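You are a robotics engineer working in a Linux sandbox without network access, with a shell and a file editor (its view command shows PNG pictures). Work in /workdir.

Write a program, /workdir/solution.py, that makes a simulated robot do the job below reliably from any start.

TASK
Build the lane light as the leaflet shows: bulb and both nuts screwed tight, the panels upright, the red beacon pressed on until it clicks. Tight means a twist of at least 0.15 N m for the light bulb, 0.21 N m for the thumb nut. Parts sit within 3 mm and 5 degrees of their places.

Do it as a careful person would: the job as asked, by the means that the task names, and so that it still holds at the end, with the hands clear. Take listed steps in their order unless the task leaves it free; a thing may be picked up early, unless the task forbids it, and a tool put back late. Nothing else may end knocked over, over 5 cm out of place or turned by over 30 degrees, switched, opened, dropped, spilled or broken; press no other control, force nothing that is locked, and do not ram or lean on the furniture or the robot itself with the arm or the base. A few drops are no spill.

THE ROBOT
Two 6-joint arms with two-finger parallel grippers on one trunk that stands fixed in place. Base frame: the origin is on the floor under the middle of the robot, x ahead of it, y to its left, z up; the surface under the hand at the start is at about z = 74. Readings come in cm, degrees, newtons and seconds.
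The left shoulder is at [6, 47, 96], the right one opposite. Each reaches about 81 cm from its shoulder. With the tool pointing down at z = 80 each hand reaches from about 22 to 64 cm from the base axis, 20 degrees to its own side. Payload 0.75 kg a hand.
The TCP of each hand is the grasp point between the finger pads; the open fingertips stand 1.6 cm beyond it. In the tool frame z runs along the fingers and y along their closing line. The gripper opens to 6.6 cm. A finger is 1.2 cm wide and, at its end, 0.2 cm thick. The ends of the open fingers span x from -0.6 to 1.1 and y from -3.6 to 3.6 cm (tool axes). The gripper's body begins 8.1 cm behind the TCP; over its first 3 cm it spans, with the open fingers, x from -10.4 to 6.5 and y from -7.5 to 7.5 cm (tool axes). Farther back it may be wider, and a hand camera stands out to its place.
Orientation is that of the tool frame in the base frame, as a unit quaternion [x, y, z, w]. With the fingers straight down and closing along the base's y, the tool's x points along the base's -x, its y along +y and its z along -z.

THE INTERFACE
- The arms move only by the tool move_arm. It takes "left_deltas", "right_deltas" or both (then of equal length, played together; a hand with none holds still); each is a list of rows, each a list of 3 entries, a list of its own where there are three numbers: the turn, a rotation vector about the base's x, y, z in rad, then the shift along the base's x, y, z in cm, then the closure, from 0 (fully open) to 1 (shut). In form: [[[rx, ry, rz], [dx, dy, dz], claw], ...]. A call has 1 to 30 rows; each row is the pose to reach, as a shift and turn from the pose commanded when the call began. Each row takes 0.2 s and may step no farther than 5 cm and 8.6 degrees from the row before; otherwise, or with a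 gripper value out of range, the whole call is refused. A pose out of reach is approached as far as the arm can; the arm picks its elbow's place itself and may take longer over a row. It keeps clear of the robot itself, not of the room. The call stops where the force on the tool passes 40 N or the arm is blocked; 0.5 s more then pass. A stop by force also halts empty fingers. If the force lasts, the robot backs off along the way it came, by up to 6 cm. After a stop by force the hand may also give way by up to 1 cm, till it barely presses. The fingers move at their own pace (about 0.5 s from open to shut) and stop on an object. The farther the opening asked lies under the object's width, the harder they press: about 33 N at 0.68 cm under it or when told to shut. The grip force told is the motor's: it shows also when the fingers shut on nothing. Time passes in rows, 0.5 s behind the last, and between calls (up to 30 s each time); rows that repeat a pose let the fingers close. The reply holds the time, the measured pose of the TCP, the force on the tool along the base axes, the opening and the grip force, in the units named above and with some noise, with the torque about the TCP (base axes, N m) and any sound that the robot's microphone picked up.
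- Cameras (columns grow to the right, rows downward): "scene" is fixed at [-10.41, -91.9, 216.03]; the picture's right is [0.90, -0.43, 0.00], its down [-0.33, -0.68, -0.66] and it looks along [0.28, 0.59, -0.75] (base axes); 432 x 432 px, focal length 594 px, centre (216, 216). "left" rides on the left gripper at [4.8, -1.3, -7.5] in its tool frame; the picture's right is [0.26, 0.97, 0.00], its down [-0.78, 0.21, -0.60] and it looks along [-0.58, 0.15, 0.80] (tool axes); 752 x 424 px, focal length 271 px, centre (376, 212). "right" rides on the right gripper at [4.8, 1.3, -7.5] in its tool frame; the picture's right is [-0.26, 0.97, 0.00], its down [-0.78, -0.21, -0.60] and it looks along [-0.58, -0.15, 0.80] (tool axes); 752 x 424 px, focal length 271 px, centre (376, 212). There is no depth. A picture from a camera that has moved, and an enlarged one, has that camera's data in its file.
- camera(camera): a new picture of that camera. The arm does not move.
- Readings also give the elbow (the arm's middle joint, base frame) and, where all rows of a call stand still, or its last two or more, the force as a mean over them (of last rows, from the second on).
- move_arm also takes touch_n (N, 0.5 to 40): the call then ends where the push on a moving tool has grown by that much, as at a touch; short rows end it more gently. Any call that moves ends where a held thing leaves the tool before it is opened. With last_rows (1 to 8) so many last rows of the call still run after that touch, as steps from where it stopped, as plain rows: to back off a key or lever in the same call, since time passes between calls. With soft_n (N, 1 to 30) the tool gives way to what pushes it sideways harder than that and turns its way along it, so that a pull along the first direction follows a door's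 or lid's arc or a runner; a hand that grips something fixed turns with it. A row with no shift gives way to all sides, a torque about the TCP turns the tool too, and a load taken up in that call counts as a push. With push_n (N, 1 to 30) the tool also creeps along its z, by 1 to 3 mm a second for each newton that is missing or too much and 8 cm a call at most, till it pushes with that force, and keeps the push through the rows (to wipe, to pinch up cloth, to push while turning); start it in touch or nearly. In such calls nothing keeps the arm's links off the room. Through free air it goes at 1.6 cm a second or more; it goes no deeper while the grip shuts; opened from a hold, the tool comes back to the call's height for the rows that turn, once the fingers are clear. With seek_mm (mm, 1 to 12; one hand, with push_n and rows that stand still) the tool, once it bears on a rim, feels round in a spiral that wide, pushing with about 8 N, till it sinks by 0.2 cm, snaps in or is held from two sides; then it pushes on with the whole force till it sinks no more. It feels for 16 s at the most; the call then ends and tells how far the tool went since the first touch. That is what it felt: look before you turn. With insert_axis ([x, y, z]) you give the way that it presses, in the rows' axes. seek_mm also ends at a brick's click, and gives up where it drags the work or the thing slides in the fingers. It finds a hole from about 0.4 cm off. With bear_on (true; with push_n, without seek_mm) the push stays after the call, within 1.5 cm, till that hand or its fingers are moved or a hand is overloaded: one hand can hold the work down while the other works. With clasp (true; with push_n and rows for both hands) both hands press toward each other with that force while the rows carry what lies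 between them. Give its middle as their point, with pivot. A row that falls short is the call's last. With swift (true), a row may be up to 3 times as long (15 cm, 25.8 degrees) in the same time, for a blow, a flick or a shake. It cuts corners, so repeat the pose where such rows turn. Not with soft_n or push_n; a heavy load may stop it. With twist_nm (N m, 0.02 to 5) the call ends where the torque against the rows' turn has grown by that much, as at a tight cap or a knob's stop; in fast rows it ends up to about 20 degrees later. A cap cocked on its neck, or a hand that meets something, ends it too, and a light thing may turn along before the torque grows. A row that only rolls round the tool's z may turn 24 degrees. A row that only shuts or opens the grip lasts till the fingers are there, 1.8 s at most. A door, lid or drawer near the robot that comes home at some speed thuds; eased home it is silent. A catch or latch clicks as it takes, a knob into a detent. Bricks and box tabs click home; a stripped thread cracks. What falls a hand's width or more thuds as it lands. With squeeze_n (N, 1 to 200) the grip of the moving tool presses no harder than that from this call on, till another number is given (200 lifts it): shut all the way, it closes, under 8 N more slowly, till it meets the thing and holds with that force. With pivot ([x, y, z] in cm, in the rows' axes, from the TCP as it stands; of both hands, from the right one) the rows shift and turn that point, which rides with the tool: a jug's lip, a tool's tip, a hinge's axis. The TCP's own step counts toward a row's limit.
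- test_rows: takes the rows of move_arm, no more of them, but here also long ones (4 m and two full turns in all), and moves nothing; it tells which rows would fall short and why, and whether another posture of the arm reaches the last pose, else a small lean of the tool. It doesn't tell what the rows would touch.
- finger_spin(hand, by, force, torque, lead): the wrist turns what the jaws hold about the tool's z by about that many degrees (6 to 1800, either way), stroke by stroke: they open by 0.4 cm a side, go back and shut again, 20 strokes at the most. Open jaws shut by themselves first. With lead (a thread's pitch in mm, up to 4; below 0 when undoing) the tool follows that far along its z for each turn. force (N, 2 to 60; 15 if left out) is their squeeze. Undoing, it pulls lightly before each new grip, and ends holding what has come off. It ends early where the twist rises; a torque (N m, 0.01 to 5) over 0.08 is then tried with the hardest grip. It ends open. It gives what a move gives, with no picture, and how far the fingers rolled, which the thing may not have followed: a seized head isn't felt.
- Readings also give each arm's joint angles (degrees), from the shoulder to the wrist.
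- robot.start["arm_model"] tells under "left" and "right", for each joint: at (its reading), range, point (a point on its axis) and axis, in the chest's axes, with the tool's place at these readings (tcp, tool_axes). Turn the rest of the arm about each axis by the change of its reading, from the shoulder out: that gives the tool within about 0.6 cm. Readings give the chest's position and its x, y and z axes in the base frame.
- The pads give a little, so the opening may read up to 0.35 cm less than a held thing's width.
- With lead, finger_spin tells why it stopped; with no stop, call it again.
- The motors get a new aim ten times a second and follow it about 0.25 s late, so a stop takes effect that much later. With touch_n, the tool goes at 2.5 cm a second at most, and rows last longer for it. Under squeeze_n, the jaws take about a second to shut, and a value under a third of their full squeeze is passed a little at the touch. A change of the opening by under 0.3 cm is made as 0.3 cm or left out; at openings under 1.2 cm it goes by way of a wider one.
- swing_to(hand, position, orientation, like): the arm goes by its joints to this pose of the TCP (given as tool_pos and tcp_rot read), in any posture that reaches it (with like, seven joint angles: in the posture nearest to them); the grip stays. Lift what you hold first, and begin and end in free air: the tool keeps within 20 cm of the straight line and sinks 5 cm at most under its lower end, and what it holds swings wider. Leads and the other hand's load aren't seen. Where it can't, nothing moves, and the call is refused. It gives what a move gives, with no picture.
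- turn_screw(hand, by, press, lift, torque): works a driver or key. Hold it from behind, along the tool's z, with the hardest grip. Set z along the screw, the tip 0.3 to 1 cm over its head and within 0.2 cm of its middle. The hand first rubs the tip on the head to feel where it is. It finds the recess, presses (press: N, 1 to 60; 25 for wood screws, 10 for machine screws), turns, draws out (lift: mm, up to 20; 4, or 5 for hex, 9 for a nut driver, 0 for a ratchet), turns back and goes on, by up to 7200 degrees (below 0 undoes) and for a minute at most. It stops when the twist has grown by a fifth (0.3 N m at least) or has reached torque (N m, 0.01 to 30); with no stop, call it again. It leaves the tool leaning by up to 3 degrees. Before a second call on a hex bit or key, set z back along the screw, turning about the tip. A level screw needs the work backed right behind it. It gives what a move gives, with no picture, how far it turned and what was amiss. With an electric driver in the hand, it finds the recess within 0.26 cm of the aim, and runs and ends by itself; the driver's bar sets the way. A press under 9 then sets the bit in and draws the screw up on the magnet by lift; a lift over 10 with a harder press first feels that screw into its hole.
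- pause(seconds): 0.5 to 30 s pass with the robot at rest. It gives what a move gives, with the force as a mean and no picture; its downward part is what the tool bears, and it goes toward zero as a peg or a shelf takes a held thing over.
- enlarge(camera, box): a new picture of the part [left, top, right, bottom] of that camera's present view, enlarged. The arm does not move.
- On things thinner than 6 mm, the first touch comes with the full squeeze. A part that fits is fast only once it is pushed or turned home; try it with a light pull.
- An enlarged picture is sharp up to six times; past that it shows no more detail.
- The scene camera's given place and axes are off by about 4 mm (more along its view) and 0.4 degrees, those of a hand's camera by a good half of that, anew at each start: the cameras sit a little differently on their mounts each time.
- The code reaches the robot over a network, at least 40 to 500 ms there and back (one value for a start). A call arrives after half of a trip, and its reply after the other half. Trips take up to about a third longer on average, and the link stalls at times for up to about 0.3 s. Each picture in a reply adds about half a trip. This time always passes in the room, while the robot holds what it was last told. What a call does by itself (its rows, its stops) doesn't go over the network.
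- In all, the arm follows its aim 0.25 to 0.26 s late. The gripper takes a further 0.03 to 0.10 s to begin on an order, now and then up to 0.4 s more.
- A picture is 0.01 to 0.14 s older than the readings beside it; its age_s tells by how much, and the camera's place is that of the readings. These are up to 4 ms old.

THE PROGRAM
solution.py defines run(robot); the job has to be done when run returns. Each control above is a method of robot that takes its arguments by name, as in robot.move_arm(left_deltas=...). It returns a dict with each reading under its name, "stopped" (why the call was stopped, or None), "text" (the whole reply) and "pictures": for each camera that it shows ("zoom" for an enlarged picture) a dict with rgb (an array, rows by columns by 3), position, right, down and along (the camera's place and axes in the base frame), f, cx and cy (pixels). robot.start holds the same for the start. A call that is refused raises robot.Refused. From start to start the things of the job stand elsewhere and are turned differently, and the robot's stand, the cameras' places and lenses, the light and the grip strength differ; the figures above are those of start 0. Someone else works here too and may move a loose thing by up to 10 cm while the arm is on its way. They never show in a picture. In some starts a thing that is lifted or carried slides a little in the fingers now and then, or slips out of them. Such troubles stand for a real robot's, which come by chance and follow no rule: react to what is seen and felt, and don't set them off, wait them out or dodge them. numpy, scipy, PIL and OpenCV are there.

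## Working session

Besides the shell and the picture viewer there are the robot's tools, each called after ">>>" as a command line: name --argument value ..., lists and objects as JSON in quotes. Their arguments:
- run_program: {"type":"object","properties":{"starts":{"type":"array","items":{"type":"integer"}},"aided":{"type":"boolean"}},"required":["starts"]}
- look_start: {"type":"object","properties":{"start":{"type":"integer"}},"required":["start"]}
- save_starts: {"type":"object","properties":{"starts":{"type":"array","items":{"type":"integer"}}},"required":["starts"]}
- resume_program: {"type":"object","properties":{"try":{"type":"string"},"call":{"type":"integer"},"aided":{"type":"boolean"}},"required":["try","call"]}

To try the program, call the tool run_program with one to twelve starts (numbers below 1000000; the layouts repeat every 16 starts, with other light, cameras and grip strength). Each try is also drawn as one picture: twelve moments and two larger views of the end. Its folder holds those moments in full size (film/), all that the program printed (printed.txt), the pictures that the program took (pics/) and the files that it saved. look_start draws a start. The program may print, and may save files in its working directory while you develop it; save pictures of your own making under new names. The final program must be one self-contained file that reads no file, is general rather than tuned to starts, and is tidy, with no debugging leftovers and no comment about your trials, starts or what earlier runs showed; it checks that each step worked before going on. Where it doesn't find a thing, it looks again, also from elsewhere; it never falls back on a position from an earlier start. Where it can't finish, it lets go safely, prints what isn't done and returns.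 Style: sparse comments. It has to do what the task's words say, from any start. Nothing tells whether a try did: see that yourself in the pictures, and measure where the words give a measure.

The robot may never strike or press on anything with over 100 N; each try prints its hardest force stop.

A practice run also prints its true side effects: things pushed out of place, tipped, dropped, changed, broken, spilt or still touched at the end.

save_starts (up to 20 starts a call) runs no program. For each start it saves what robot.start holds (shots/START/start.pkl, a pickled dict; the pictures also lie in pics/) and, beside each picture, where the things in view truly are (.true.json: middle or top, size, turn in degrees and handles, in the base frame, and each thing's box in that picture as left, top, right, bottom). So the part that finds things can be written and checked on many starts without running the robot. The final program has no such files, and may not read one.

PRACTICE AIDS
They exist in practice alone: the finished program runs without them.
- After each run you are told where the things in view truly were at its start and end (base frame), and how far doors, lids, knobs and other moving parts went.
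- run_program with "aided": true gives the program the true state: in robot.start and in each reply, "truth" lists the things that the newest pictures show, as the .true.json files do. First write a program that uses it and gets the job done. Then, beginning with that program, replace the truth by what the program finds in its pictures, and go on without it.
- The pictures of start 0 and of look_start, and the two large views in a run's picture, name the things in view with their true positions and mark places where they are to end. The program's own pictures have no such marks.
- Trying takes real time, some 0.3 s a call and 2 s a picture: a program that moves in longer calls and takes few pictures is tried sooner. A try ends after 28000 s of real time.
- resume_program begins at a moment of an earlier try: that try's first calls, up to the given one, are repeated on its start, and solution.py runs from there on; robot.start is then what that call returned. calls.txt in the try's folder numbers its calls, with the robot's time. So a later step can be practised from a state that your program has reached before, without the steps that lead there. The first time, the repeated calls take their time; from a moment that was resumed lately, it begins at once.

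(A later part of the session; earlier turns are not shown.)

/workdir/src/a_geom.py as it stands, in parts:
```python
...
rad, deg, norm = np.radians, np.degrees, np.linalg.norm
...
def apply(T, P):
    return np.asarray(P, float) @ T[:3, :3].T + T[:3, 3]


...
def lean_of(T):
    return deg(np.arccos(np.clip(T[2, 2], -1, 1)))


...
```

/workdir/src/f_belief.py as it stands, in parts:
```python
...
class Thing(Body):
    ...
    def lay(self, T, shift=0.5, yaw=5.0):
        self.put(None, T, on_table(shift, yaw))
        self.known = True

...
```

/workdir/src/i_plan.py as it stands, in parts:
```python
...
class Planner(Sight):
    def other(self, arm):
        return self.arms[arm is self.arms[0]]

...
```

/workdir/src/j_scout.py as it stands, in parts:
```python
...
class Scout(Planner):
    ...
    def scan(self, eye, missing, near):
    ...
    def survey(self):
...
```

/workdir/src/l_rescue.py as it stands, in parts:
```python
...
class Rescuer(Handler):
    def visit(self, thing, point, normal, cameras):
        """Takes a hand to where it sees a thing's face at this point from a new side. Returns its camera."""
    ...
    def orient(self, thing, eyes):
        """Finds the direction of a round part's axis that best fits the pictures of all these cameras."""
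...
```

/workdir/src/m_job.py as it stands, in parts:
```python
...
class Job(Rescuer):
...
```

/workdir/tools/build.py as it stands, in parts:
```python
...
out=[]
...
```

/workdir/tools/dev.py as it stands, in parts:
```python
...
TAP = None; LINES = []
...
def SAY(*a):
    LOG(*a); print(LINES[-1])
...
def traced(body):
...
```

```bash
cd /workdir && cat src/j_scout.py src/k_hand.py
```

```text
from i_plan import *


# ---------------------------------------------------------------- getting about and finding things

class Scout(Planner):
    def travel(self, arm, tool):
        arm.follow(self.route(arm, arm.aim(eased(arm, tool))))

    def park(self, arm):
        """Takes a hand to its own side, from where its camera watches the lamp."""
        if arm not in self.parked:
            point = raised(self.lamp.pose, 10)[:3, 3] if self.lamp.known else np.array([46.0, 6.0, 80.0])
            places = [(x, arm.side * y, z) for x in (18, 26, 34, 42) for y in (40, 46, 52) for z in (104, 111, 118)]
            arm.claw = arm.claw if arm.held else 0.0
            self.travel(arm, self.lookout(arm, point, places, 26))
            self.parked.add(arm)

    def engage(self, arm):
        self.park(self.other(arm))
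        self.parked.discard(arm)

    def attend(self, arm, tools, points, bearing=135):
        """Posts the other hand where it sees the points while this one works at these tool poses."""
        busy = arm.bodies() + [body for tool in tools for body in arm.bodies(arm.aim(tool))]
        tool = self.post(self.other(arm), points, busy, bearing)
        if tool is not None:
            self.parked.discard(self.other(arm))
            self.travel(self.other(arm), tool)
            self.look(self.other(arm).eye, [self.lamp], self.outline(self.lamp))

    def scan(self, eye, missing, near):
        picture = self.shoot(eye)
        if eye.arm and self.lamp.known:
            self.measure(eye, picture, self.lamp)
        for thing in list(missing):
            if (self.lamp.known or thing is self.lamp) and self.find(eye, picture, thing, near):
                missing.remove(thing)
                for part, slot in zip(self.panels, SLOTS) if thing is self.rack else ():
                    part.put(thing, slot, spread([0.4, 0.08, 0.05], [2.0, 0.3, 0.8]))
                    part.known = True
        return not missing

    def search(self, things, near=None):
        """Finds things on the table: from the scene camera, then with the hands' cameras from place after place."""
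        missing = list(things)
        for thing in missing:
            thing.known = False
        if self.scan(self.scene, missing, near):
            return
        points = [(x, y) for y in (-24, 30, 0) for x in (35, 58)]
        if near is not None:
            points = [near[:2]] + sorted(points, key=lambda p: norm(p - near[:2]))
        for x, y in points:
            arm, point = self.arms[int(y < 0)], np.array([x, y, TABLE])
            places = [(min(x, 50) - back, y + arm.side * out, z) for back in (3, 10) for out in (0, 10, 20) for z in (108, 115)]
            tool = self.lookout(arm, point, places, 14)
            if tool is not None:
                self.engage(arm)
                self.travel(arm, tool)
                if self.scan(arm.eye, missing, near) or self.scan(self.scene, missing, near):
                    return
        raise Trouble("did not find the " + ", ".join(thing.kind.name for thing in missing))

    def find_leaflet(self, views):
        """Finds where behind the lamp a bright sheet best fits these (eye, picture) pairs."""
        grid = np.array(list(itertools.product(np.arange(14, 30, 0.6), range(-18, 19), np.arange(-16, 17, 1.5))))
        grid[:, :2] += self.lamp.pose[:2, 3]
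        rim = [(0, y, 0) for y in range(-20, 21, 2)] + [(0, y, z) for y in (-21, 21) for z in range(1, 29, 3)]
        inward = np.array([(0, 0, 1) if z == 0 else (0, -np.sign(y), 0) for _, y, z in rim])
        turns, score = Rotation.from_euler("z", grid[:, 2:], degrees=True).as_matrix(), 0
        for eye, picture in views:
            rims = [apply(LEAFLET.rests[0], rim + step * inward) @ turns.transpose(0, 2, 1) for step in (0.6, -0.6)]
            inner, outer = (picture.pixel(apply(inv(eye.pose), P + np.c_[grid[:, :2], 0 * grid[:, 0] + TABLE][:, None])) for P in rims)
            a, b = (picture.colour(uv).min(-1) + 10 for uv in (inner, outer))
            score += (np.clip(np.log(a / b) / 0.15, -1, 1) * picture.within(outer) * (a < 2 * b)).sum(1)
        self.leaflet.lay(LEAFLET.resting(*grid[score.argmax()]))

    def survey(self):
        for arm in self.arms:
            self.calibrate(arm)
            self.park(arm)
        self.search(self.things[:8])
        places = np.array([thing.pose[:2, 3] for thing in self.things[:8]])
        self.bench = np.array([self.brink + 2, min(places[:, 1].min() - 1, -WING)]), places.max(0) + [2, 0]
        self.parked.clear()
        for arm in self.arms:
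            self.park(arm)
            self.look(arm.eye, [self.lamp, self.roof, self.holder])
            self.look(arm.eye, [self.lamp], self.outline(self.lamp))
        self.find_leaflet([(eye, self.shoot(eye)) for eye in (self.scene, *(arm.eye for arm in self.arms))])
from j_scout import *


# ---------------------------------------------------------------- taking and leaving parts

TWIST_DOUBT = 0.12  # N m, the joints' friction in a reading


class Handler(Scout):
    def confirm(self, arm, thing):
        """Checks with the hand's camera that a thing still is where it was."""
        thing.loosen(thing.give(0.5))
        found = self.look(arm.eye, [thing], self.outline(thing))[0]
        if not found.good and not (thing.kind in PANELS and found.count >= (0.5 if thing.parent is self.rack else 0.4) * found.shown):
            thing.known = thing.carried
            raise Trouble(f"the {thing.kind.name} is not where it was")

    def pick(self, thing, carry):
        arm, kind, giver = carry.arm, thing.kind, thing.parent if thing.carried else None
        drawn, body = self.lane(arm, thing.pose @ carry.grasp, thing), solids([(kind.shape, thing.pose)])

        def goal(back):
            tool = thing.pose @ carry.grasp
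            return backed(arm, tool, back, drawn) if carry.way is None else eased(arm, tool @ pose(-back * carry.way))

        if not giver:
            self.engage(arm)
        self.parked.discard(arm)
        arm.claw = 1 - opening(kind) / JAWS
        clear = kind.shape.corners[:, 2].max() - kind.grip + kind.depth
        while carry.way is not None and clear < 6 and clearance(solids([(finger_boxes(0), goal(clear))]), body) < 0:
            clear += 0.25
        arm.failures.append(goal(0))
        self.travel(arm, goal(clear + 3))
        for height in (clear + 1.0, 0.7):
            self.confirm(arm, thing)
            if height < 1:
                arm.settle(goal(clear + 0.5), TIP, within(0.2, 0.5, 2, 2))
            arm.straight(goal(height))
        self.confirm(arm, thing)
        arm.straight(goal(0.25))
        arm.settle(goal(0), TIP, within(0.12, 0.17, 1.5, 1.5), 6)
        arm.grip(0)
        T = inv(arm.pose) @ thing.pose
        askew = np.cross(T[:3, 1], [0, np.sign(T[1, 1]), 0]) * (kind in PANELS)
        if not -min(0.45, 0.6 * kind.width) < arm.gap - kind.width < 0.3 + 2 * norm(askew):
            thing.known = bool(giver) or carry.way is None
            self.unclench(arm)
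            raise Trouble(f"the {kind.name} was not gripped")
        arm.failures.pop()
        T = turned(T, unit(askew) * np.arcsin(norm(askew)), TIP - UP * kind.depth)
        T[1, 3] = -(T[:3, :3] @ (UP * kind.grip))[1]
        if giver:
            self.let_go(giver)
            giver.straight(shifted(giver.pose, -7 * giver.pose[:3, 2]))
        thing.put(arm, T, spread(0.03, 0.8))
        arm.held = thing
        thing.loosen(thing.give(1.5))
        if giver:
            self.park(giver)
        else:
            self.lift_out(arm)
        thing.loosen(thing.give(0.5))
        self.look(arm.eye, [thing], self.outline(thing))

    def unclench(self, arm):
        """Opens fingers that have shut on something which they are not to hold."""
        if arm.claw == 1 and arm.gap > 0.1 and not arm.held:
            arm.grip(min(JAWS, arm.gap + 2))

    def lift_out(self, arm):
        """Raises the held part till it is free. One that reaches under the base is drawn out first."""
        thing, lift = arm.held, 3.5
        obstacles, base = self.obstacles(arm, [thing], False), solids([(LAMP.shape, self.lamp.pose)])
        gap = lambda way, others: clearance(solids([(thing.kind.shape, shifted(thing.pose, way))]), others)
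        if thing is self.roof and thing.pose[2, 3] < TABLE + 1.5 and gap(2 * UP, base) < 0.3:
            ways = (far * rot_z(bearing)[:, 0] + 0.9 * UP for far in range(1, 8) for bearing in range(0, 360, 30))
            way = next((way for way in ways if gap(way, obstacles) > 0.3 and gap(way + 1.2 * UP, base) > 1), 0)
            arm.straight(eased(arm, shifted(arm.pose, way)))
        while thing.kind in PANELS and lift < 14 and gap(lift * UP, obstacles) < 0.9:
            lift += 0.5
        arm.straight(eased(arm, raised(arm.pose, lift)))

    def let_go(self, arm):
        thing, arm.held = arm.held, None
        arm.relax()
        arm.grip(opening(thing.kind))

    def marks(self, seat):
        """The things that show where a seat is."""
        return [self.lamp, self.roof] if self.roof.fitted else [seat.target]

    def watch(self, arm, seat, slip):
        """Measures the held part and its target with all cameras. Returns the doubt at its tip, in cm."""
        thing, points = arm.held, apply(seat.at(seat.mouth), seat.tip)
        thing.loosen(thing.give(slip))
        self.look(arm.eye, [thing, *self.marks(seat)], np.vstack([self.outline(thing), points]))
        views = [self.look(eye, [*self.marks(seat), thing], points, 3.0)[-1] for eye in (self.other(arm).eye, self.scene)]
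        if sum(view.count - 0.6 * view.shown for view in views) < 0:
            return np.inf
        T, J = relative(seat.target, thing)
        rows = [(lever(T[:3, :3] @ point) @ J)[:2] for point in seat.tip]
        return max(np.trace(row @ self.belief.P @ row.T) for row in rows) ** 0.5

    def approach(self, arm, seat):
        """The tool's pose, as a function of the held part's height over its home; None if the arm can't get there."""
        thing = arm.held
        turn = Site(self, arm, thing, seat, holds=[inv(thing.T)]).best(0)[1]
        return None if turn is None else lambda height: seat.at(height) @ turn @ inv(thing.T)

    def align(self, arm, seat, goal):
        """Brings the held part's tip just over the mouth of its seat. Returns the doubt that is left."""
        for step in range(6):
            doubt = self.watch(arm, seat, 0.25 if step else 1.0)
            if not self.approach(arm, seat):
                raise Trouble(f"the {arm.held.kind.name} has turned in the fingers")
            tip = apply(arm.held.T, seat.tip.mean(0) * UP)
            miss = between(arm.pose @ pose(tip), goal(seat.mouth + 0.4) @ pose(tip))
            if np.abs(miss / seat.tolerance).max() < 1 and doubt < 0.2:
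                break
            if norm(miss[:3]) > 1.2:
                arm.straight(goal(seat.mouth + 1.0))
            else:
                arm.settle(goal(seat.mouth + 0.4), tip, 0.8 * seat.tolerance, 6)
        return doubt

    def sink(self, arm, goal, until, stride):
        """Lowers the held part to a height, or till it bears on something. Returns the height that it reached."""
        height, extra = arm.pose[2, 3] - goal(0)[2, 3], 0.0
        while height > until + 0.03 and extra < 0.7:
            target = goal(max(height - stride, until - 0.2) - extra)
            if arm.held.kind is NUT:
                arm.edge(target, arm.held.T[:3, 3], within(0.06, 0.15, 1.5, 9), touching=True)
            else:
                arm.straight(target, step=0.6, touching=True)
            before, height = height, arm.pose[2, 3] - goal(0)[2, 3]
            if before - height < 0.12 or arm.pose[2, 3] > target[2, 3] + 0.7:
                extra += 0.25 + (arm.force[2] > 7)
        return height

    def enter(self, arm, seat, goal):
        """Lowers the held part into its seat, jiggling it where it catches. Returns whether it is in."""
        thing, inside = arm.held, max(seat.mouth - 1.3, seat.rest)
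        slack = 0.4 * (seat.mouth - inside)
        for depth, stride, enough in (inside, 0.5, slack), (seat.rest, 2.0, 2.5 if thing.kind in PANELS else slack):
            height = self.sink(arm, goal, depth, stride)
            for strength in (1.0, 1.7):
                if height > depth + enough:
                    arm.shake(strength)
                    height = self.sink(arm, goal, depth, stride)
            if depth is inside:
                self.watch(arm, seat, 1.0)
                tips = apply(inv(seat.at()) @ thing.pose, seat.tip)
                if lean_of(thing.pose) > 5 or (tips - seat.tip)[:, 2].max() > inside + slack + 0.1:
                    return False
        return height < max(inside + slack, seat.rest + 1) and height < seat.rest + 2.5

    def insert(self, arm, seat):
        points, goal = apply(seat.at(seat.mouth), seat.tip), self.approach(arm, seat)
        self.travel(arm, goal(seat.mouth + 3))
        self.look(arm.eye, self.marks(seat))
        for bearing, allowed in (135, 0.3), (115, 0.3), (155, 0.4), (100, 0.5), (135, np.inf):
            self.attend(arm, [goal(seat.rest)], points, bearing)
            if self.align(arm, seat, goal) <= allowed and self.enter(arm, seat, goal):
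                return
            arm.straight(goal(seat.mouth + 1.5))
        raise Trouble(f"the {arm.held.kind.name} did not go in")

    def leave(self, arm, seat):
        """Opens the fingers and draws back."""
        thing = arm.held
        if seat.target:
            height = np.clip((thing.pose - seat.at())[2, 3], 0, 0 if thing.kind in (*PANELS, BEACON) else seat.rest + 0.1)
            thing.put(seat.target, raised(seat.home, height), spread([0.1, 0.1, 0.25], 1.5))
        else:
            thing.lay(thing.kind.settled(thing.pose), 0.4, 4)
        self.let_go(arm)
        self.withdraw(arm, thing)

    def withdraw(self, arm, thing=None):
        arm.straight(backed(arm, arm.pose, 4.5, self.lane(arm, arm.pose, thing)))

    def lay_down(self, arm, seat):
        thing, goal = arm.held, self.approach(arm, seat)
        self.travel(arm, goal(3.5))
        thing.loosen(thing.give(1.0))
        self.look(arm.eye, [thing, self.lamp])
        arm.straight(goal(1.0))
        arm.settle(goal(0.7), TIP, within(0.25, 0.4, 2, 3), 4)
        self.sink(arm, goal, -0.1, 0.5)
        self.leave(arm, seat)
        self.confirm(arm, thing)

    def check(self, arm, thing, seat, rest):
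        for eyes in (arm.eye, self.other(arm).eye, self.scene), (self.scene, arm.eye):
            seen = any([self.look(eye, [*self.marks(seat), thing], self.outline(thing), 3)[-1].good for eye in eyes])
            if seen and seat.bears(thing, rest):
                return
            thing.loosen(thing.give(2))
        thing.known = seen
        raise Trouble(f"the {thing.kind.name} does not sit right")

    def press(self, arm):
        """Pushes the held part straight down, harder and harder, till it is heard to snap home."""
        start, push = arm.pose, np.zeros(6)
        while "snap" not in arm.heard and push[2] > -10 and arm.force[2] < 34:
            push += np.r_[0.03 * arm.force[:2], -0.3, -0.7 * between(start, arm.pose)[3:]]
            if arm.send([arm.holding(arm.aim(nudged(start, push)))] * 2):
                break
        arm.follow([arm.q], touching=True)

    def arc(self, thing, seat):
        """The arm, grasp, first angle and span with which a part in its seat is best turned."""
        best, angles = (-np.inf, None), np.arange(0, -360, -5)
        for tilt, arm in itertools.product(sorted(range(-60, 61, 3), key=abs), self.arms):
            hold, obstacles = grasp(thing.kind, tilt), self.obstacles(arm, [thing], False)
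            tools = np.array([seat.at() @ pose(R=rot_z(a)) @ hold for a in angles])
            free = np.minimum(*(arm.chain.solve(tools + pose(UP * h) - pose())[1] for h in (0, seat.rest))) > 3
            merit = lambda span: np.log(np.clip(span, 1, 200)) - abs(tilt) / 40
            if merit(5 * free.sum()) > best[0]:
                free = [ok and np.isfinite(crowding(arm, tool, opening(thing.kind), obstacles, 0.5)) for ok, tool in zip(free, tools)]
                runs = [5 * (free[i:] + free[:i] + [False]).index(False) - 5 for i in range(len(free))]
                span = min(max(runs), 270)
                if span >= 20 and merit(span) > best[0]:
                    best = merit(span), (arm, hold, angles[np.argmax(runs)] - (max(runs) - span) / 2, span)
        if best[1] is None:
            raise Trouble(f"no hand can turn the {thing.kind.name}")
        return best[1]

    def height(self, arm, thing, seat):
        """Measures how high a part stands over its home."""
        thing.loosen(spread([0.01, 0.01, 0.1], 0.1))
        own = self.look(arm.eye, [*self.marks(seat), thing])[-1]
        other = self.look(self.other(arm).eye, [*self.marks(seat), thing], self.outline(thing), 4)[-1]
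        if not own.good and not other.good:
            thing.known = False
            raise Trouble(f"the {thing.kind.name} is not where it was")
        return thing.T[2, 3] - seat.home[2, 3]

    def screw(self, thing, seat, thread):
        """Turns a part down, stroke by stroke, till it is home and stands the twist that is asked."""
        kind, z = thing.kind, thing.T[2, 3] - seat.home[2, 3]
        arm, hold, first, span = self.arc(thing, seat)
        tool = lambda angle, z: seat.at(z) @ pose(R=rot_z(first - angle)) @ hold
        angle = lambda: (first - yaw_of(inv(seat.at()) @ arm.pose @ inv(hold)) + 40) % 360 - 40
        twist = lambda: (arm.torque + np.cross((arm.pose - seat.at())[:3, 3], arm.force) / 100)[2]

        def stroke(a, b, z, pitch, pace, **options):
            angles = np.linspace(a, b, int(abs(b - a) / pace) + 2)[1:]
            return arm.follow([arm.aim(tool(c, z - pitch * (c - a) / 360)) for c in angles], **options)

        def prove(z):
            """The greatest twist, read at rest between small steps."""
            most = 0.0
            for a in range(0, min(span, 24), 4):
                if stroke(a, a + 4, z, 0, 1.5, touching=True):
                    break
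                most = max(most, twist())
                if most > thread.twist + TWIST_DOUBT:
                    break
            return most

        self.engage(arm)
        arm.claw = 1 - opening(kind) / JAWS
        self.travel(arm, backed(arm, tool(0, z), 3, 0))
        z = self.height(arm, thing, seat)
        arm.straight(tool(0, z))
        total, due, jams, proofs, firm = 0, 0, 0, 0, False
        while proofs < 3:
            if total >= due:
                z, due = self.height(arm, thing, seat), total + 200
            if jams > 2 or total * thread.pitch / 360 > 2 * seat.rest:
                raise Trouble(f"the {kind.name} does not go down its thread")
            arm.settle(tool(0, z), TIP, within(0.12, 0.15, 1.5, 4))
            arm.grip(0, thread.squeeze)
            if firm and z < 0.6 * seat.rest:
                most = prove(z)
                firm = most > 0.7 * thread.twist
                proofs += 3 if most > thread.twist + TWIST_DOUBT else most > thread.twist + TWIST_DOUBT / 3
                jams += firm and not proofs
            else:
                free = 360 * (z - 0.12) / thread.pitch
                end, pace = (min(span, free), 4.8) if free > 110 else (min(span, 110), 3.8)
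                stopped = stroke(0, end, z, thread.pitch, pace, touching=True, twist_nm=0.2 if z < 0.6 * seat.rest else 0.3)
                firm = bool(stopped) or twist() > 0.17
                z -= thread.pitch * angle() / 360
                if stopped and z > 0.6 * seat.rest:
                    jams += 1
                    stroke(angle(), -15, z, thread.pitch, 3.8, touching=True)
            total, due = total + max(angle(), 10), 0 if firm else due
            arm.grip(opening(kind))
            thing.T[2, 3] = seat.home[2, 3] + max(z, 0)
            thing.threaded |= z < 0.4 * seat.rest
            if proofs < 3:
                stroke(angle(), 0, max(z, 0), 0, 4.8)
        arm.straight(backed(arm, arm.pose, 4, 0))
        self.check(arm, thing, seat, 0.3 * seat.rest)
```

```bash
cd /workdir && cat src/h_sight.py; cat tools/dev.py tools/full.py tools/mk.sh tools/paths.py
```

```text
from g_arm import *


# ---------------------------------------------------------------- sight

BENCH = np.array([[15.0, -58.0], [82.0, 62.0]])
FINEST = 27  # pixels per cm


def guesses(picture, camera, kind, rest, place, doubt, others):
    """The four poses, resting so and within `doubt` of a place, at which a part's edges match best."""
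    eye, tries = camera[:3, 3], []
    small = picture.shrunk(picture.f / norm(place - eye) * kind.shape.radius / 36)
    for yaw in np.arange(0, 360 if 20 < lean_of(rest) < 175 else kind.period or 1, 10 if kind.shape.radius > 8 else 15):
        T = flat(0, 0, yaw) @ rest
        anchor = apply(T, kind.anchor)
        along = lambda ray: shifted(T, eye + ray * (anchor[2] - eye[2]) / ray[2] - anchor)
        for score, offset in slide(small, kind.shape, inv(camera) @ along(place - eye), others, doubt * small.f / norm(place - eye), 1):
            tries.append((score, along(camera[:3, :3] @ small.ray(small.pixel(apply(inv(camera), place)) + offset))))
    return [T for _, T in sorted(tries, key=lambda t: -t[0])[:4]]


class Sight:
    """The cameras, and what is known of the arms and the things."""

    def __init__(self, robot):
        self.robot, self.belief = robot, Belief()
        self.arms = [Arm(robot, self.belief, name) for name in ("left", "right")]
        self.scene = Eye(self.belief, "scene", robot.start["pictures"]["scene"])
        kinds = [LAMP, RACK, HOLDER, ROOF, BEACON, BULB, NUT, NUT, *PANELS, LEAFLET]
        self.things = [Thing(self.belief, kind) for kind in kinds]
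        self.lamp, self.rack, self.holder, self.roof, self.beacon, self.bulb = self.things[:6]
        self.nuts, self.panels, self.leaflet = self.things[6:8], self.things[8:12], self.things[12]
        self.cup = Seat(self.holder, pose(UP * (0.3 + GLOBE)), 1.7, 0, [-UP * GLOBE], within(0.1, 0.3, 1.5, 9))
        self.parked, self.bench = set(), BENCH

    @property
    def brink(self):
        """The x of the table's near edge."""
        return self.lamp.pose[0, 3] - APRON

    def shoot(self, eye, points=None, pad=1.5):
        """A picture, enlarged round the given points; None if they are out of view."""
        box, size = None, eye.plain.size
        if points is not None:
            P = apply(inv(eye.pose), points)
            uv, pad = eye.plain.pixel(P), pad * eye.plain.f / max(P[:, 2].min(), 3)
            lo, hi = np.maximum(uv.min(0) - pad, 0), np.minimum(uv.max(0) + pad, size)
            if (hi - lo < 2.2 * pad).any() and not eye.plain.within(uv).any():
                return None
            part = max(((hi - lo) / size).max(), 1 / 6, eye.plain.f / (FINEST * max(P[:, 2].mean(), 3)))
            corner = np.clip((lo + hi - part * size) / 2, 0, size * (1 - part))
            box = np.r_[corner, corner + part * size].tolist() if part < 0.8 else None
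        if box:
            return Picture(self.robot.enlarge(camera=eye.name, box=box)["pictures"]["zoom"], eye.gains)
        return Picture(self.robot.camera(camera=eye.name)["pictures"][eye.name], eye.gains)

    def blockers(self, eye, thing):
        bodies = [(t.kind.shape, t.pose) for t in self.things if t.known and t is not thing]
        for arm in self.arms:
            bodies += [(finger_hulls(arm.gap, grow=0.1), arm.pose)] if arm is eye.arm else arm.bodies()
        return [(shape, inv(eye.pose) @ T) for shape, T in bodies]

    def expected(self, eye, picture, body, shape):
        T, J = relative(eye, body)
        middle = apply(T, shape.middle)
        far = norm(middle)
        S = J @ self.belief.P @ J.T + spread(0.012 + 0.0002 * far, 0.08)
        S[:3, :3] += np.outer(middle, middle) * (0.002 + 0.3 * far / (picture.f * shape.radius)) ** 2
        if shape.glossy and body.parent is eye.arm is not None:  # seen edge-on
            S += twice(T[:3, :3]) @ spread([1.5, 0, 1.5], [0, 15, 0]) @ twice(T[:3, :3].T)
        return T, J, S

    def match(self, eye, picture, body, shape, others):
        """Fits a body's edges within what the filter allows, without changing the filter."""
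        T, _, S = self.expected(eye, picture, body, shape)
        return locate(picture, shape, T, S, others)

    def learn(self, eye, picture, body, shape, found):
        T, J, S = self.expected(eye, picture, body, shape)
        doubt = max(0.82 - found.share, 0) * (body is self.lamp)
        self.belief.update(J, S + spread(0.8 * doubt, 4 * doubt), between(T, found.T), found.info)

    def measure(self, eye, picture, thing):
        if picture is None:
            return Fit(None)
        shape, others = thing.kind.shape, self.blockers(eye, thing)
        found = self.match(eye, picture, thing, shape, others)
        if found.share < 0.8 and found.shown > (25 if thing.carried else 40):
            trusted = self.belief.P.copy()
            if thing is self.lamp or thing.fitted:
                self.belief.P *= 9
            else:
                thing.loosen(thing.give(4))
            wider = self.match(eye, picture, thing, shape, others)
            if wider.good and wider.count > 1.15 * found.count and wider.share > 0.7:
                found = wider
            else:
                self.belief.P = trusted
        if found.good:
            self.learn(eye, picture, thing, shape, found)
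        return found

    def look(self, eye, things, points=None, pad=1.5):
        """Measures these things, in this order, in a new picture."""
        picture = self.shoot(eye, points, pad)
        return [self.measure(eye, picture, thing) for thing in things]

    def outline(self, thing):
        return apply(thing.pose, thing.kind.shape.corners)

    def calibrate(self, arm):
        """Finds how the hand's camera sits, from the fingertips."""
        for gap in (0.6, 3.0):
            arm.grip(gap)
            picture = self.shoot(arm.eye, apply(arm.pose, [(0, -2, 1.6), (0, 2, 1.6), (0, 0, -1)]), 1.0)
            fingers = finger_hulls(arm.gap, DARK)
            found = self.match(arm.eye, picture, arm, fingers, ())
            if found.good:
                self.learn(arm.eye, picture, arm, fingers, found)

    def spots(self, eye, picture, thing, kind, near):
        """Places on the table, the likeliest first, where a patch of the kind's paint and size stands out."""
        hidden = np.zeros(picture.size[::-1], np.uint8)
        for shape, T in self.blockers(eye, thing):
            for middle, half in zip(shape.middles, shape.halves) if not shape.hulls else ():
                P = apply(T, middle + half * np.array(list(itertools.product((-1, 1), repeat=3))))
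                if P[:, 2].min() > 3:
                    cv2.fillConvexPoly(hidden, cv2.convexHull(picture.pixel(P).astype(np.int32)), 1)
        axes = [np.arange(lo, hi, np.clip(kind.size / 3, 0.6, 1.5)) for lo, hi in BENCH.T]
        places = np.stack(np.meshgrid(*axes, apply(kind.resting(0, 0, 0), kind.anchor)[2]), -1).reshape(-1, 3)
        P = apply(inv(eye.pose), places)
        keep = picture.within(picture.pixel(P)) & (P[:, 2] > 5)
        places, P, angle = places[keep], P[keep], np.arange(12)[:, None] * np.pi / 6
        if not len(P):
            return []
        e1 = unit(np.cross(P, [0, 1, 0]))
        ring = kind.size * (np.cos(angle) * e1[:, None] + np.sin(angle) * np.cross(unit(P), e1)[:, None])
        uvs = [picture.pixel(P[:, None] + k * ring) for k in (np.resize([0.7, 0.45], 12)[:, None], 1.4)]
        inner, outer = (picture.colour(uv) for uv in uvs)
        cells = [np.clip(uv.astype(int), 0, picture.size - 1) for uv in uvs]
        seen = picture.within(uvs[0]) & (hidden[cells[0][..., 1], cells[0][..., 0]] == 0)
        inside = painted(inner, kind.paint)
        if kind.paint == WHITE:
            seen &= painted(outer, WHITE) | ~inside
            votes = np.where(inside, np.clip(np.log((inner.sum(-1) + 9) / (outer.sum(-1) + 9)) / 0.2, -1, 1), -1)
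        else:
            votes = 1.0 * inside - 0.6 * painted(outer, kind.paint) * (hidden[cells[1][..., 1], cells[1][..., 0]] == 0)
        score, found = (votes * seen).sum(1) / np.maximum(seen.sum(1), 8), []
        if near is not None:
            score *= np.where(norm(places - near, axis=1) < 15, 1, 0.6)
        while score.max() > (0.1 if kind is FULL_RACK else 0.22) and len(found) < 4:
            found.append(places[score.argmax()])
            score[norm(places - found[-1], axis=1) < 1.5 + 1.2 * kind.size] = 0
        return found

    def find(self, eye, picture, thing, near=None):
        """Searches a picture for a thing on the table. One that was lost `near` a place may lie any way up, or be propped up."""
        kind, thing.known = FULL_RACK if thing is self.rack else thing.kind, False
        shape, best, rests = kind.shape, None, [(rest, on_table(0.8, 7)) for rest in kind.rests]
        for turn in range(0, 360, 60) if kind is ROOF else ():
            rests.append((pose(UP * 1.6, rot_z(turn) @ rot_y(12) @ rot_z(-turn)), spread(0.8, 7)))
        for place in self.spots(eye, picture, thing, kind, near):
            doubt = 1.0 + 0.6 * kind.size
            close = self.shoot(eye, place[None], norm(shape.corners - kind.anchor, axis=1).max() + doubt / 2)
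            camera, others = eye.pose, self.blockers(eye, thing)
            for n, (rest, play) in enumerate(rests[:1] if near is None else rests):
                for T in guesses(close, camera, kind, rest, place, doubt, others):
                    thing.put(None, T, play)
                    found = self.match(eye, close, thing, shape, others)
                    whole, T = len(Edges(close, shape, found.T).points), camera @ found.T
                    merit = found.share * min(1, found.shown / (0.6 * whole + 1)) ** 0.5 - 0.03 * (n > 0) - 0.07 * (n >= len(kind.rests))
                    if found.good and merit > (best[0] if best else 0.62) and coated(close, kind, found.T, others) > 1.35 - merit:
                        best = merit, kind.settled(T) if n < len(kind.rests) else T, play, close
                        if merit > 0.88:
                            break
            if best and best[0] > 0.72:
                break
        if best:
            _, T, play, close = best
            thing.put(None, T, play)
            thing.known = True
            found = self.match(eye, close, thing, shape, self.blockers(eye, thing))
            thing.loosen(spread([20, 20, 0.15 * (thing is self.lamp)], [0, 0, 20]))
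            self.learn(eye, close, thing, shape, found)
        return bool(best)
# ---- development only: tracing, overlays, checkpoints
import pickle, time, os, sys
np.set_printoptions(precision=2, suppress=True, linewidth=200)
class Tap:
    def __init__(s, robot):
        s._r = robot; s.start = robot.start; s.Refused = robot.Refused; s.n = 0; s.log = []; s.time = 0; s.truth = {}
    def __getattr__(s, name):
        if name.startswith('_'): raise AttributeError(name)
        def call(**k):
            r = getattr(s._r, name)(**k); s.n += 1; s.time = r.get('time', s.time)
            s.log.append((s.n, name, k, {a: b for a, b in r.items() if a != 'pictures'}))
            t = r.get('text', '')
            extra = [l for l in t.split('\n') if l and not l.startswith(('left', 'right', 'time', 'chest', 'stop'))]
            if name not in ('camera', 'enlarge') and (r.get('stopped') or extra): LOG('   !!', (r.get('stopped') or '').split(';')[0].replace('stopped in ',''), extra)
            return r
        return call
TAP = None; LINES = []
def LOG(*a):
    LINES.append(f'[{TAP.n if TAP else 0}] ' + ' '.join(f'{x:.2f}' if isinstance(x, float) else str(x) for x in a))
def SAY(*a):
    LOG(*a); print(LINES[-1])
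def six(d): return np.r_[d[:3], deg(d[3:])]
def overlay(pic, shape, T, others, im=None):
    if im is None: im = np.clip(pic.rgb * 1.25, 0, 255).astype(np.uint8).copy()
    e = Edges(pic, shape, T, others)
    if len(e.points) > 3:
        e.search(T, 3); r, w, _ = e.misfit(T, 1)
        for uv, a, b in zip(e.uv, r, w):
            cv2.circle(im, tuple(((uv - .5) * 16).astype(int).tolist()), 16, (0, 255, 0) if abs(a) < 1.3 and b > .02 else (255, 0, 0), -1, cv2.LINE_AA, 4)
    return im
_shoot, _match, _measure, _find = Sight.shoot, Sight.match, Sight.measure, Sight.find
def shoot(self, eye, *a, **k):
    p = _shoot(self, eye, *a, **k)
    if p is not None: p.n = TAP.n; p.im = None; p.name = eye.name
    return p
def state(self):
    return dict(P=self.belief.P.astype(np.float32), arms=[(a.q, a.errors, a.gap, a.eye.T, a.eye.gains) for a in self.arms], scene=(self.scene.T, self.scene.gains),
                things=[(t.known, t.fitted, None if t.parent is None else self.belief.members.index(t.parent), t.T) for t in self.things])
STATES = {}
def measure(self, eye, picture, thing):
    if picture is None: return _measure(self, eye, picture, thing)
    STATES.setdefault(picture.n, state(self))
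    before = relative(eye, thing)[0]; t = time.process_time()
    f = _measure(self, eye, picture, thing)
    LOG('    see', eye.name, thing.kind.name, 'ok' if f.good else 'NO', f'{f.count}/{f.shown}', six(twice(eye.pose[:3, :3]) @ between(before, f.T)), f'{time.process_time() - t:.1f}s')
    picture.im = overlay(picture, thing.kind.shape, f.T, self.blockers(eye, thing), picture.im)
    cv2.imwrite(f'v{picture.n:04d}_{eye.name}.jpg', picture.im[..., ::-1], [1, 85])
    return f
def find(self, eye, picture, thing, *a, **k):
    STATES.setdefault(picture.n, state(self)); t = time.process_time(); n = TAP.n
    ok = _find(self, eye, picture, thing, *a, **k)
    LOG('  find', eye.name, thing.kind.name, ok, f'{TAP.n - n} pics {time.process_time() - t:.1f}s', thing.pose[:3, 3] if ok else '', yaw_of(thing.pose) if ok else '')
    return ok
Sight.shoot, Sight.measure, Sight.find = shoot, measure, find
def CHECK(j, name, **extra):
    st = state(j); st['P'] = j.belief.P
    st['more'] = [(a.command, a.claw, a.eye.mount, None if a.held is None else j.things.index(a.held), a in j.parked) for a in j.arms]
    st['bench'] = j.bench; st['extra'] = extra
    st['attrs'] = {k: v for k, v in vars(j).items() if k.startswith('m_')}
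    start = {k: v for k, v in TAP.start.items() if k != 'pictures'}
    start['pictures'] = TAP.start['pictures']; st['start'] = start; st['n'] = TAP.n
    pickle.dump(st, open(f'ck_{name}.pkl', 'wb')); SAY('CHECK', name, f't={TAP.time:.0f}')
def RESUME(robot, path):
    st = pickle.load(open('/workdir/runs/' + path, 'rb')); now = robot.start
    robot.start = st['start']; robot.n = st['n']; j = Job(robot); j.belief.P = st['P']; j.bench = st['bench']
    for a, (q, e, gap, T, g), (sl, cl, rd, held, parked) in zip(j.arms, st['arms'], st['more']):
        a.q, a.errors, a.gap, a.eye.T, a.eye.gains, a.command, a.claw, a.eye.mount = q, e, gap, T, g, sl, cl, rd; a.absorb(0)
        if np.abs(sl - q).max() > 9: a.command = a.holding(q) + sl
        a.held = None if held is None else j.things[held]
        if parked: j.parked.add(a)
    j.scene.T, j.scene.gains = st['scene']
    for t, (k, f, p, T) in zip(j.things, st['things']): t.known, t.fitted, t.parent, t.T = k, f, None if p is None else j.belief.members[p], T
    vars(j).update(st['attrs'])
    return j, st['extra']
_straight, _settle, _grip, _send = Arm.straight, Arm.settle, Arm.grip, Arm.send
def straight(self, goal, *a, **k):
    r = _straight(self, goal, *a, **k); LOG('  straight', self.name, six(between(goal, self.pose)), 'F', self.force); return r
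def settle(self, goal, point, *a, **k):
    n = TAP.n; e = lambda: six(between(goal @ pose(point), self.pose @ pose(point))); b = e()
    r = _settle(self, goal, point, *a, **k); LOG('  settle', self.name, r, TAP.n - n, b, '->', e()); return r
def grip(self, *a, **k):
    _grip(self, *a, **k); LOG('  grip', self.name, a, 'gap', self.gap, TAP.log[-1][3][self.name + '_grip_force'])
Arm.straight, Arm.settle, Arm.grip = straight, settle, grip
def SHOT(j, eye, points=None, pad=2.):
    return j.shoot(eye, points, pad)
def SHOW(c): return ' + '.join('NONE' if k.arm is None else f"{k.arm.name[0]}{deg(np.arccos(-k.grasp[2,2])):.0f}({k.cost:.1f})"+(f">{k.seat.at()[:2,3].round()}" if k is not c[-1] and k.seat else '') for k in c)
def WRAP(cls,name,show=lambda s,a,r:r):
    f=getattr(cls,name)
    def g(self,*a,**k):
        r=f(self,*a,**k);LOG(' ',name,show(self,a,r));return r
    setattr(cls,name,g)
WRAP(Handler,'watch',lambda s,a,r:f'{r:.2f} {six(between(a[1].at(),a[0].held.pose))[:3]} lean {deg(a[0].held.pose[:2,2])}')
WRAP(Handler,'sink',lambda s,a,r:f'to {a[2]:.2f} got {r:.2f} F {a[0].force}')
WRAP(Handler,'pick',lambda s,a,r:f'{a[0].kind.name} in hand {six(between(inv(a[1].grasp),a[0].T))}')
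WRAP(Scout,'travel',lambda s,a,r:f'{a[0].name} {a[0].pose[:3,3]} miss {six(between(a[1],a[0].pose))}')
WRAP(Arm,'edge',lambda s,a,r:six(between(a[0]@pose(a[1]),s.pose@pose(a[1]))))
WRAP(Arm,'shake',lambda s,a,r:a)
WRAP(Handler,'height',lambda s,a,r:f'{r:.2f} {REL(s,a[1])}')
WRAP(Planner,'plan',lambda s,a,r:f'{a[0].kind.name} {a[1].at()[:2,3]} rest {a[1].rest} {SHOW(r[0])} {len(r[1])}')
WRAP(Handler,'arc',lambda s,a,r:f'{r[0].name} tilt {lean_of(r[1]@pose(R=DOWN)):.0f} {r[2:]}')
WRAP(Handler,'check',lambda s,a,r:f'{a[1].kind.name} {REL(s,a[1],a[2].target)}')
def send(self,commands,**k):
    r=_send(self,commands,**k)
    if 'twist_nm' in k or self.claw==1 and not self.held and len(commands)<5 or len(commands)==2 and self.held: LOG('   send',self.name,len(commands),'F',self.force,'T',self.torque,'gap',self.gap,self.pose[:3,3],deg(self.pose[:2,2]))
    return r
Arm.send=send
_print=print
def print(*a):
    if len(a)>1 and isinstance(a[1],Exception) and not isinstance(a[1],Trouble):
        import traceback; a=('BUG',repr(a[1])); LOG(traceback.format_exc())
    if not str(a[0]).startswith('['): LOG('PRINT',*a);a=(f'[{TAP.n}]',)+tuple(str(x)[:110] for x in a)
    _print(*a)
_fit_next=Job.fit_next
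def fit_next(self,kind,thread):
    LOG('STEP',kind.name,f't={TAP.time:.0f}')
    try: _fit_next(self,kind,thread)
    finally: open('log.txt', 'w').write('\n'.join(LINES) + '\n')
Job.fit_next=fit_next
def traced(body):
    def run(robot):
        global TAP
        TAP = Tap(robot); t = time.time()
        try: body(TAP)
        except Exception:
            import traceback; SAY(traceback.format_exc()[-900:])
        finally:
            LOG('end: sim', TAP.time, 'real', time.time() - t, 'cpu', time.process_time())
            open('log.txt', 'w').write('\n'.join(LINES) + '\n')
            pickle.dump((TAP.log, STATES, {k: v for k, v in robot.start.items()}), open('log.pkl', 'wb'))
    return run
def REL(j,t,target=None):
    T=inv((target or j.lamp).pose)@t.pose
    return np.r_[T[:3,3],deg(T[:2,2])]
def TXT(r): return [l for l in r["text"].split("\n") if l and not l.startswith(("left","right","time","chest","stopped"))]
WRAP(Rescuer,'salvage',lambda s,a,r:'none' if not r.arm else f"{r.arm.name} {r.cost:.1f} at {r.grasp[:3,3]} z {r.grasp[:3,2]} way {r.way}")
def TRUE(t):
    c=apply(t.pose,t.kind.shape.middle)
    tr=[x for l in TAP.log[-2:] for x in l[3].get('truth') or () if t.kind.name in x['name']]
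    tr=min(tr,key=lambda x:norm(x['centre']-c)) if tr else None
    return f"{t.kind.name} {c} lean {lean_of(t.pose):.0f}"+(f" TRUE {tr['centre']} tilt {tr['tilt']}" if tr else '')
WRAP(Job,'relocate',lambda s,a,r:'FOUND '+TRUE(a[0]))
WRAP(Rescuer,'examine',lambda s,a,r:f'{TRUE(a[0].held)} grip at {inv(a[0].held.T)[:3,3]} z {a[0].held.T[2,:3]}')
WRAP(Rescuer,'pass_over',lambda s,a,r:f'{TRUE(a[0])} by {a[0].parent.name} at {inv(a[0].T)[:3,3]} z {a[0].T[2,:3]}')
WRAP(Rescuer,'regrip')
WRAP(Job,'put_aside')
WRAP(Rescuer,'shove',lambda s,a,r:TRUE(a[0]))
run=traced(run)
#!/bin/bash
cd /workdir; python3 tools/build.py src/[a-z]_*.py tools/dev.py $1 && python3 -m py_compile solution.py
import sys,pickle,glob,re,numpy as np
np.set_printoptions(precision=0,suppress=True,linewidth=200)
for d in sum((sorted(glob.glob(f'/workdir/runs/{r}*')) for r in sys.argv[1:]),[]):
    log=pickle.load(open(d+'/log.pkl','rb'))[0];L=open(d+'/log.txt').read().split('\n')
    lx=float(re.search(r'find \w+ base True .*?\[\s*([\d.]+)',open(d+'/log.txt').read()).group(1));brink=lx-22
    out=[]
    for i,l in enumerate(L):
        m=re.match(r'\[(\d+)\]\s+pick (thumb nut|beacon|bulb)',l)
        if not m: continue
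        n=int(m.group(1));t=next((x for x in L[i:] if 'travel' in x or 'PRINT' in x),'PRINT')
        if 'PRINT' in t: continue
        e=int(re.match(r'\[(\d+)',t).group(1));h=t.split()[2];P=[]
        for c in range(n+1,e+1):
            k=log[c-1][2].get(h+'_deltas')
            if k:
                p0=np.array(next(log[q][3][h+'_tool_pos'] for q in range(c-2,0,-1) if h+'_tool_pos' in log[q][3]));P+=[p0]+[p0+r[1] for r in k]
        P=np.array(P)-[brink,0,74]
        out.append(f"{m.group(2)[-3:]} x{P[0,0]:.0f}/{P[:,0].min():.0f}/{P[-1,0]:.0f} z{P[:,2].max():.0f} n{len(P)}")
    print(d[-11:],' | '.join(out))
```

```bash
cd /workdir && cat > tools/t4.py <<'EOF'
def body(robot):
    j=Job(robot); j.survey()
    for thing in (j.beacon, j.nuts[0]):
        T0=thing.pose; cams=[j.scene.pose]; out=[]
        for n in range(7 if thing is j.beacon else 4):
            thing.lay(T0); point=apply(T0,thing.kind.anchor)
            try: eye=j.visit(thing,point,np.array([1,0,0]),cams)
            except Trouble as e: out.append('x'); continue
            cams.append(eye.pose)
            ok=j.scan(eye,[thing],point)
            if not ok: thing.lay(T0)
            a=lean_of(thing.pose)
            j.orient(thing,[eye,j.scene,j.other(eye.arm).eye])
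            out.append(f"{eye.name[0]}{TAP.n}:{int(ok)} {a:.0f}>{lean_of(thing.pose):.0f} d{norm((thing.pose-T0)[:3,3]):.1f}")
        SAY(thing.kind.name,' | '.join(out))
run=traced(body)
EOF
tools/mk.sh tools/t4.py; cat runs/040_start81/printed.txt; cat src/f_belief.py
```

```text
setback: the roof did not get to its place
setback: the beacon is not where it was
setback: the right hand met something
setback: the right hand met something
setback: the roof is not where it was
setback: the beacon is not where it was
setback: the beacon is not where it was
setback: the beacon is not where it was
setback: the beacon is not where it was
setback: the beacon is not where it was
setback: the beacon is not where it was
setback: the beacon is not where it was
Not done: beacon
from e_kin import *


# ---------------------------------------------------------------- belief

class Belief:
    """An extended Kalman filter over the errors of all poses, cameras and joint readings."""

    def __init__(self):
        self.P, self.members = np.zeros((0, 0)), []

    def enrol(self, member, covariance):
        n = len(self.P)
        self.P = np.pad(self.P, (0, len(covariance)))
        self.P[n:, n:] = covariance
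        self.members.append(member)
        return slice(n, len(self.P))

    def update(self, J, S, offset, info):
        PJ = self.P @ J.T
        step = PJ @ np.linalg.solve(S, offset)
        self.P -= PJ @ np.linalg.solve(np.eye(6) + info @ S, info) @ PJ.T
        self.P = (self.P + self.P.T) / 2
        for member in self.members:
            member.absorb(step[member.slot])


class Body:
    """An uncertain pose, in the base frame or in that of a parent."""

    def __init__(self, belief, parent=None, T=pose(), covariance=np.zeros((6, 6))):
        self.belief, self.parent, self.T = belief, parent, T
        self.slot = belief.enrol(self, covariance)

    def absorb(self, step):
        self.T = nudged(self.T, step)

    def put(self, parent, T, covariance):
        self.parent, self.T, P = parent, T, self.belief.P
        P[self.slot] = 0
        P[:, self.slot] = 0
        P[self.slot, self.slot] = covariance

    def loosen(self, covariance):
        self.belief.P[self.slot, self.slot] += covariance

    @property
    def pose(self):
        return self.parent.pose @ self.T if self.parent else self.T

    def jacobian(self):
        above = self.parent.pose if self.parent else pose()
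        J = np.zeros((6, len(self.belief.P)))
        J[:, self.slot] = twice(above[:3, :3])
        return J + lever(above[:3, :3] @ self.T[:3, 3]) @ self.parent.jacobian() if self.parent else J


def relative(a, b):
    """Pose of b in the frame of a, and its Jacobian for the filter."""
    A, B = a.pose, b.pose
    return inv(A) @ B, twice(A[:3, :3].T) @ (b.jacobian() - lever(B[:3, 3] - A[:3, 3]) @ a.jacobian())


def on_table(shift, yaw):
    return spread([shift, shift, 0.02], [0.15, 0.15, yaw])


class Thing(Body):
    def __init__(self, belief, kind):
        super().__init__(belief)
        self.kind, self.known, self.threaded, self.fitted = kind, False, False, False

    def absorb(self, step):
        spin = self.T[:3, 2] * (self.T[:3, 2] @ step[3:]) * (self.kind.period == 0)
        super().absorb(step - np.r_[0, 0, 0, spin])

    def lay(self, T, shift=0.5, yaw=5.0):
        self.put(None, T, on_table(shift, yaw))
        self.known = True

    def suppose(self, T, shift, turn):
        about_middle = lever(-T[:3, :3] @ self.kind.shape.middle)
        self.put(None, T, about_middle @ spread(shift, turn) @ about_middle.T)

    @property
    def carried(self):
        return getattr(self.parent, "held", None) is self

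    @property
    def fallen(self):
        return self.parent is None and abs(lean_of(self.T) - lean_of(self.kind.rests[0])) > 12

    def give(self, amount):
        """The covariance of the ways in which it can have moved, where it is."""
        if self.parent is None and self.kind not in PANELS and not self.fallen:
            return on_table(0.3 * amount, 2.5 * amount)
        if not self.carried:
            return spread(0.1 * amount, amount)
        covariance, arm = spread(np.array([0.15, 0.02, 0.15]) * amount, np.array([0.4, 2.5, 0.4]) * amount), self.T[:3, 3] - TIP + UP * self.kind.depth
        covariance[3:, 3:] += np.outer(self.T[:3, 2], self.T[:3, 2]) * rad(1.5 * amount * (self.kind not in PANELS)) ** 2
        return lever(arm) @ covariance @ lever(arm).T


class Eye(Body):
    def __init__(self, belief, name, data, arm=None):
        self.name, self.arm, self.gains = name, arm, balance(data["rgb"])
        self.plain = Picture(data, self.gains)
        self.mount = inv(arm.pose) @ self.plain.told if arm else self.plain.told
        super().__init__(belief, arm, self.mount, spread(0.22, 0.22) if arm else spread(0.6, 0.4))
```

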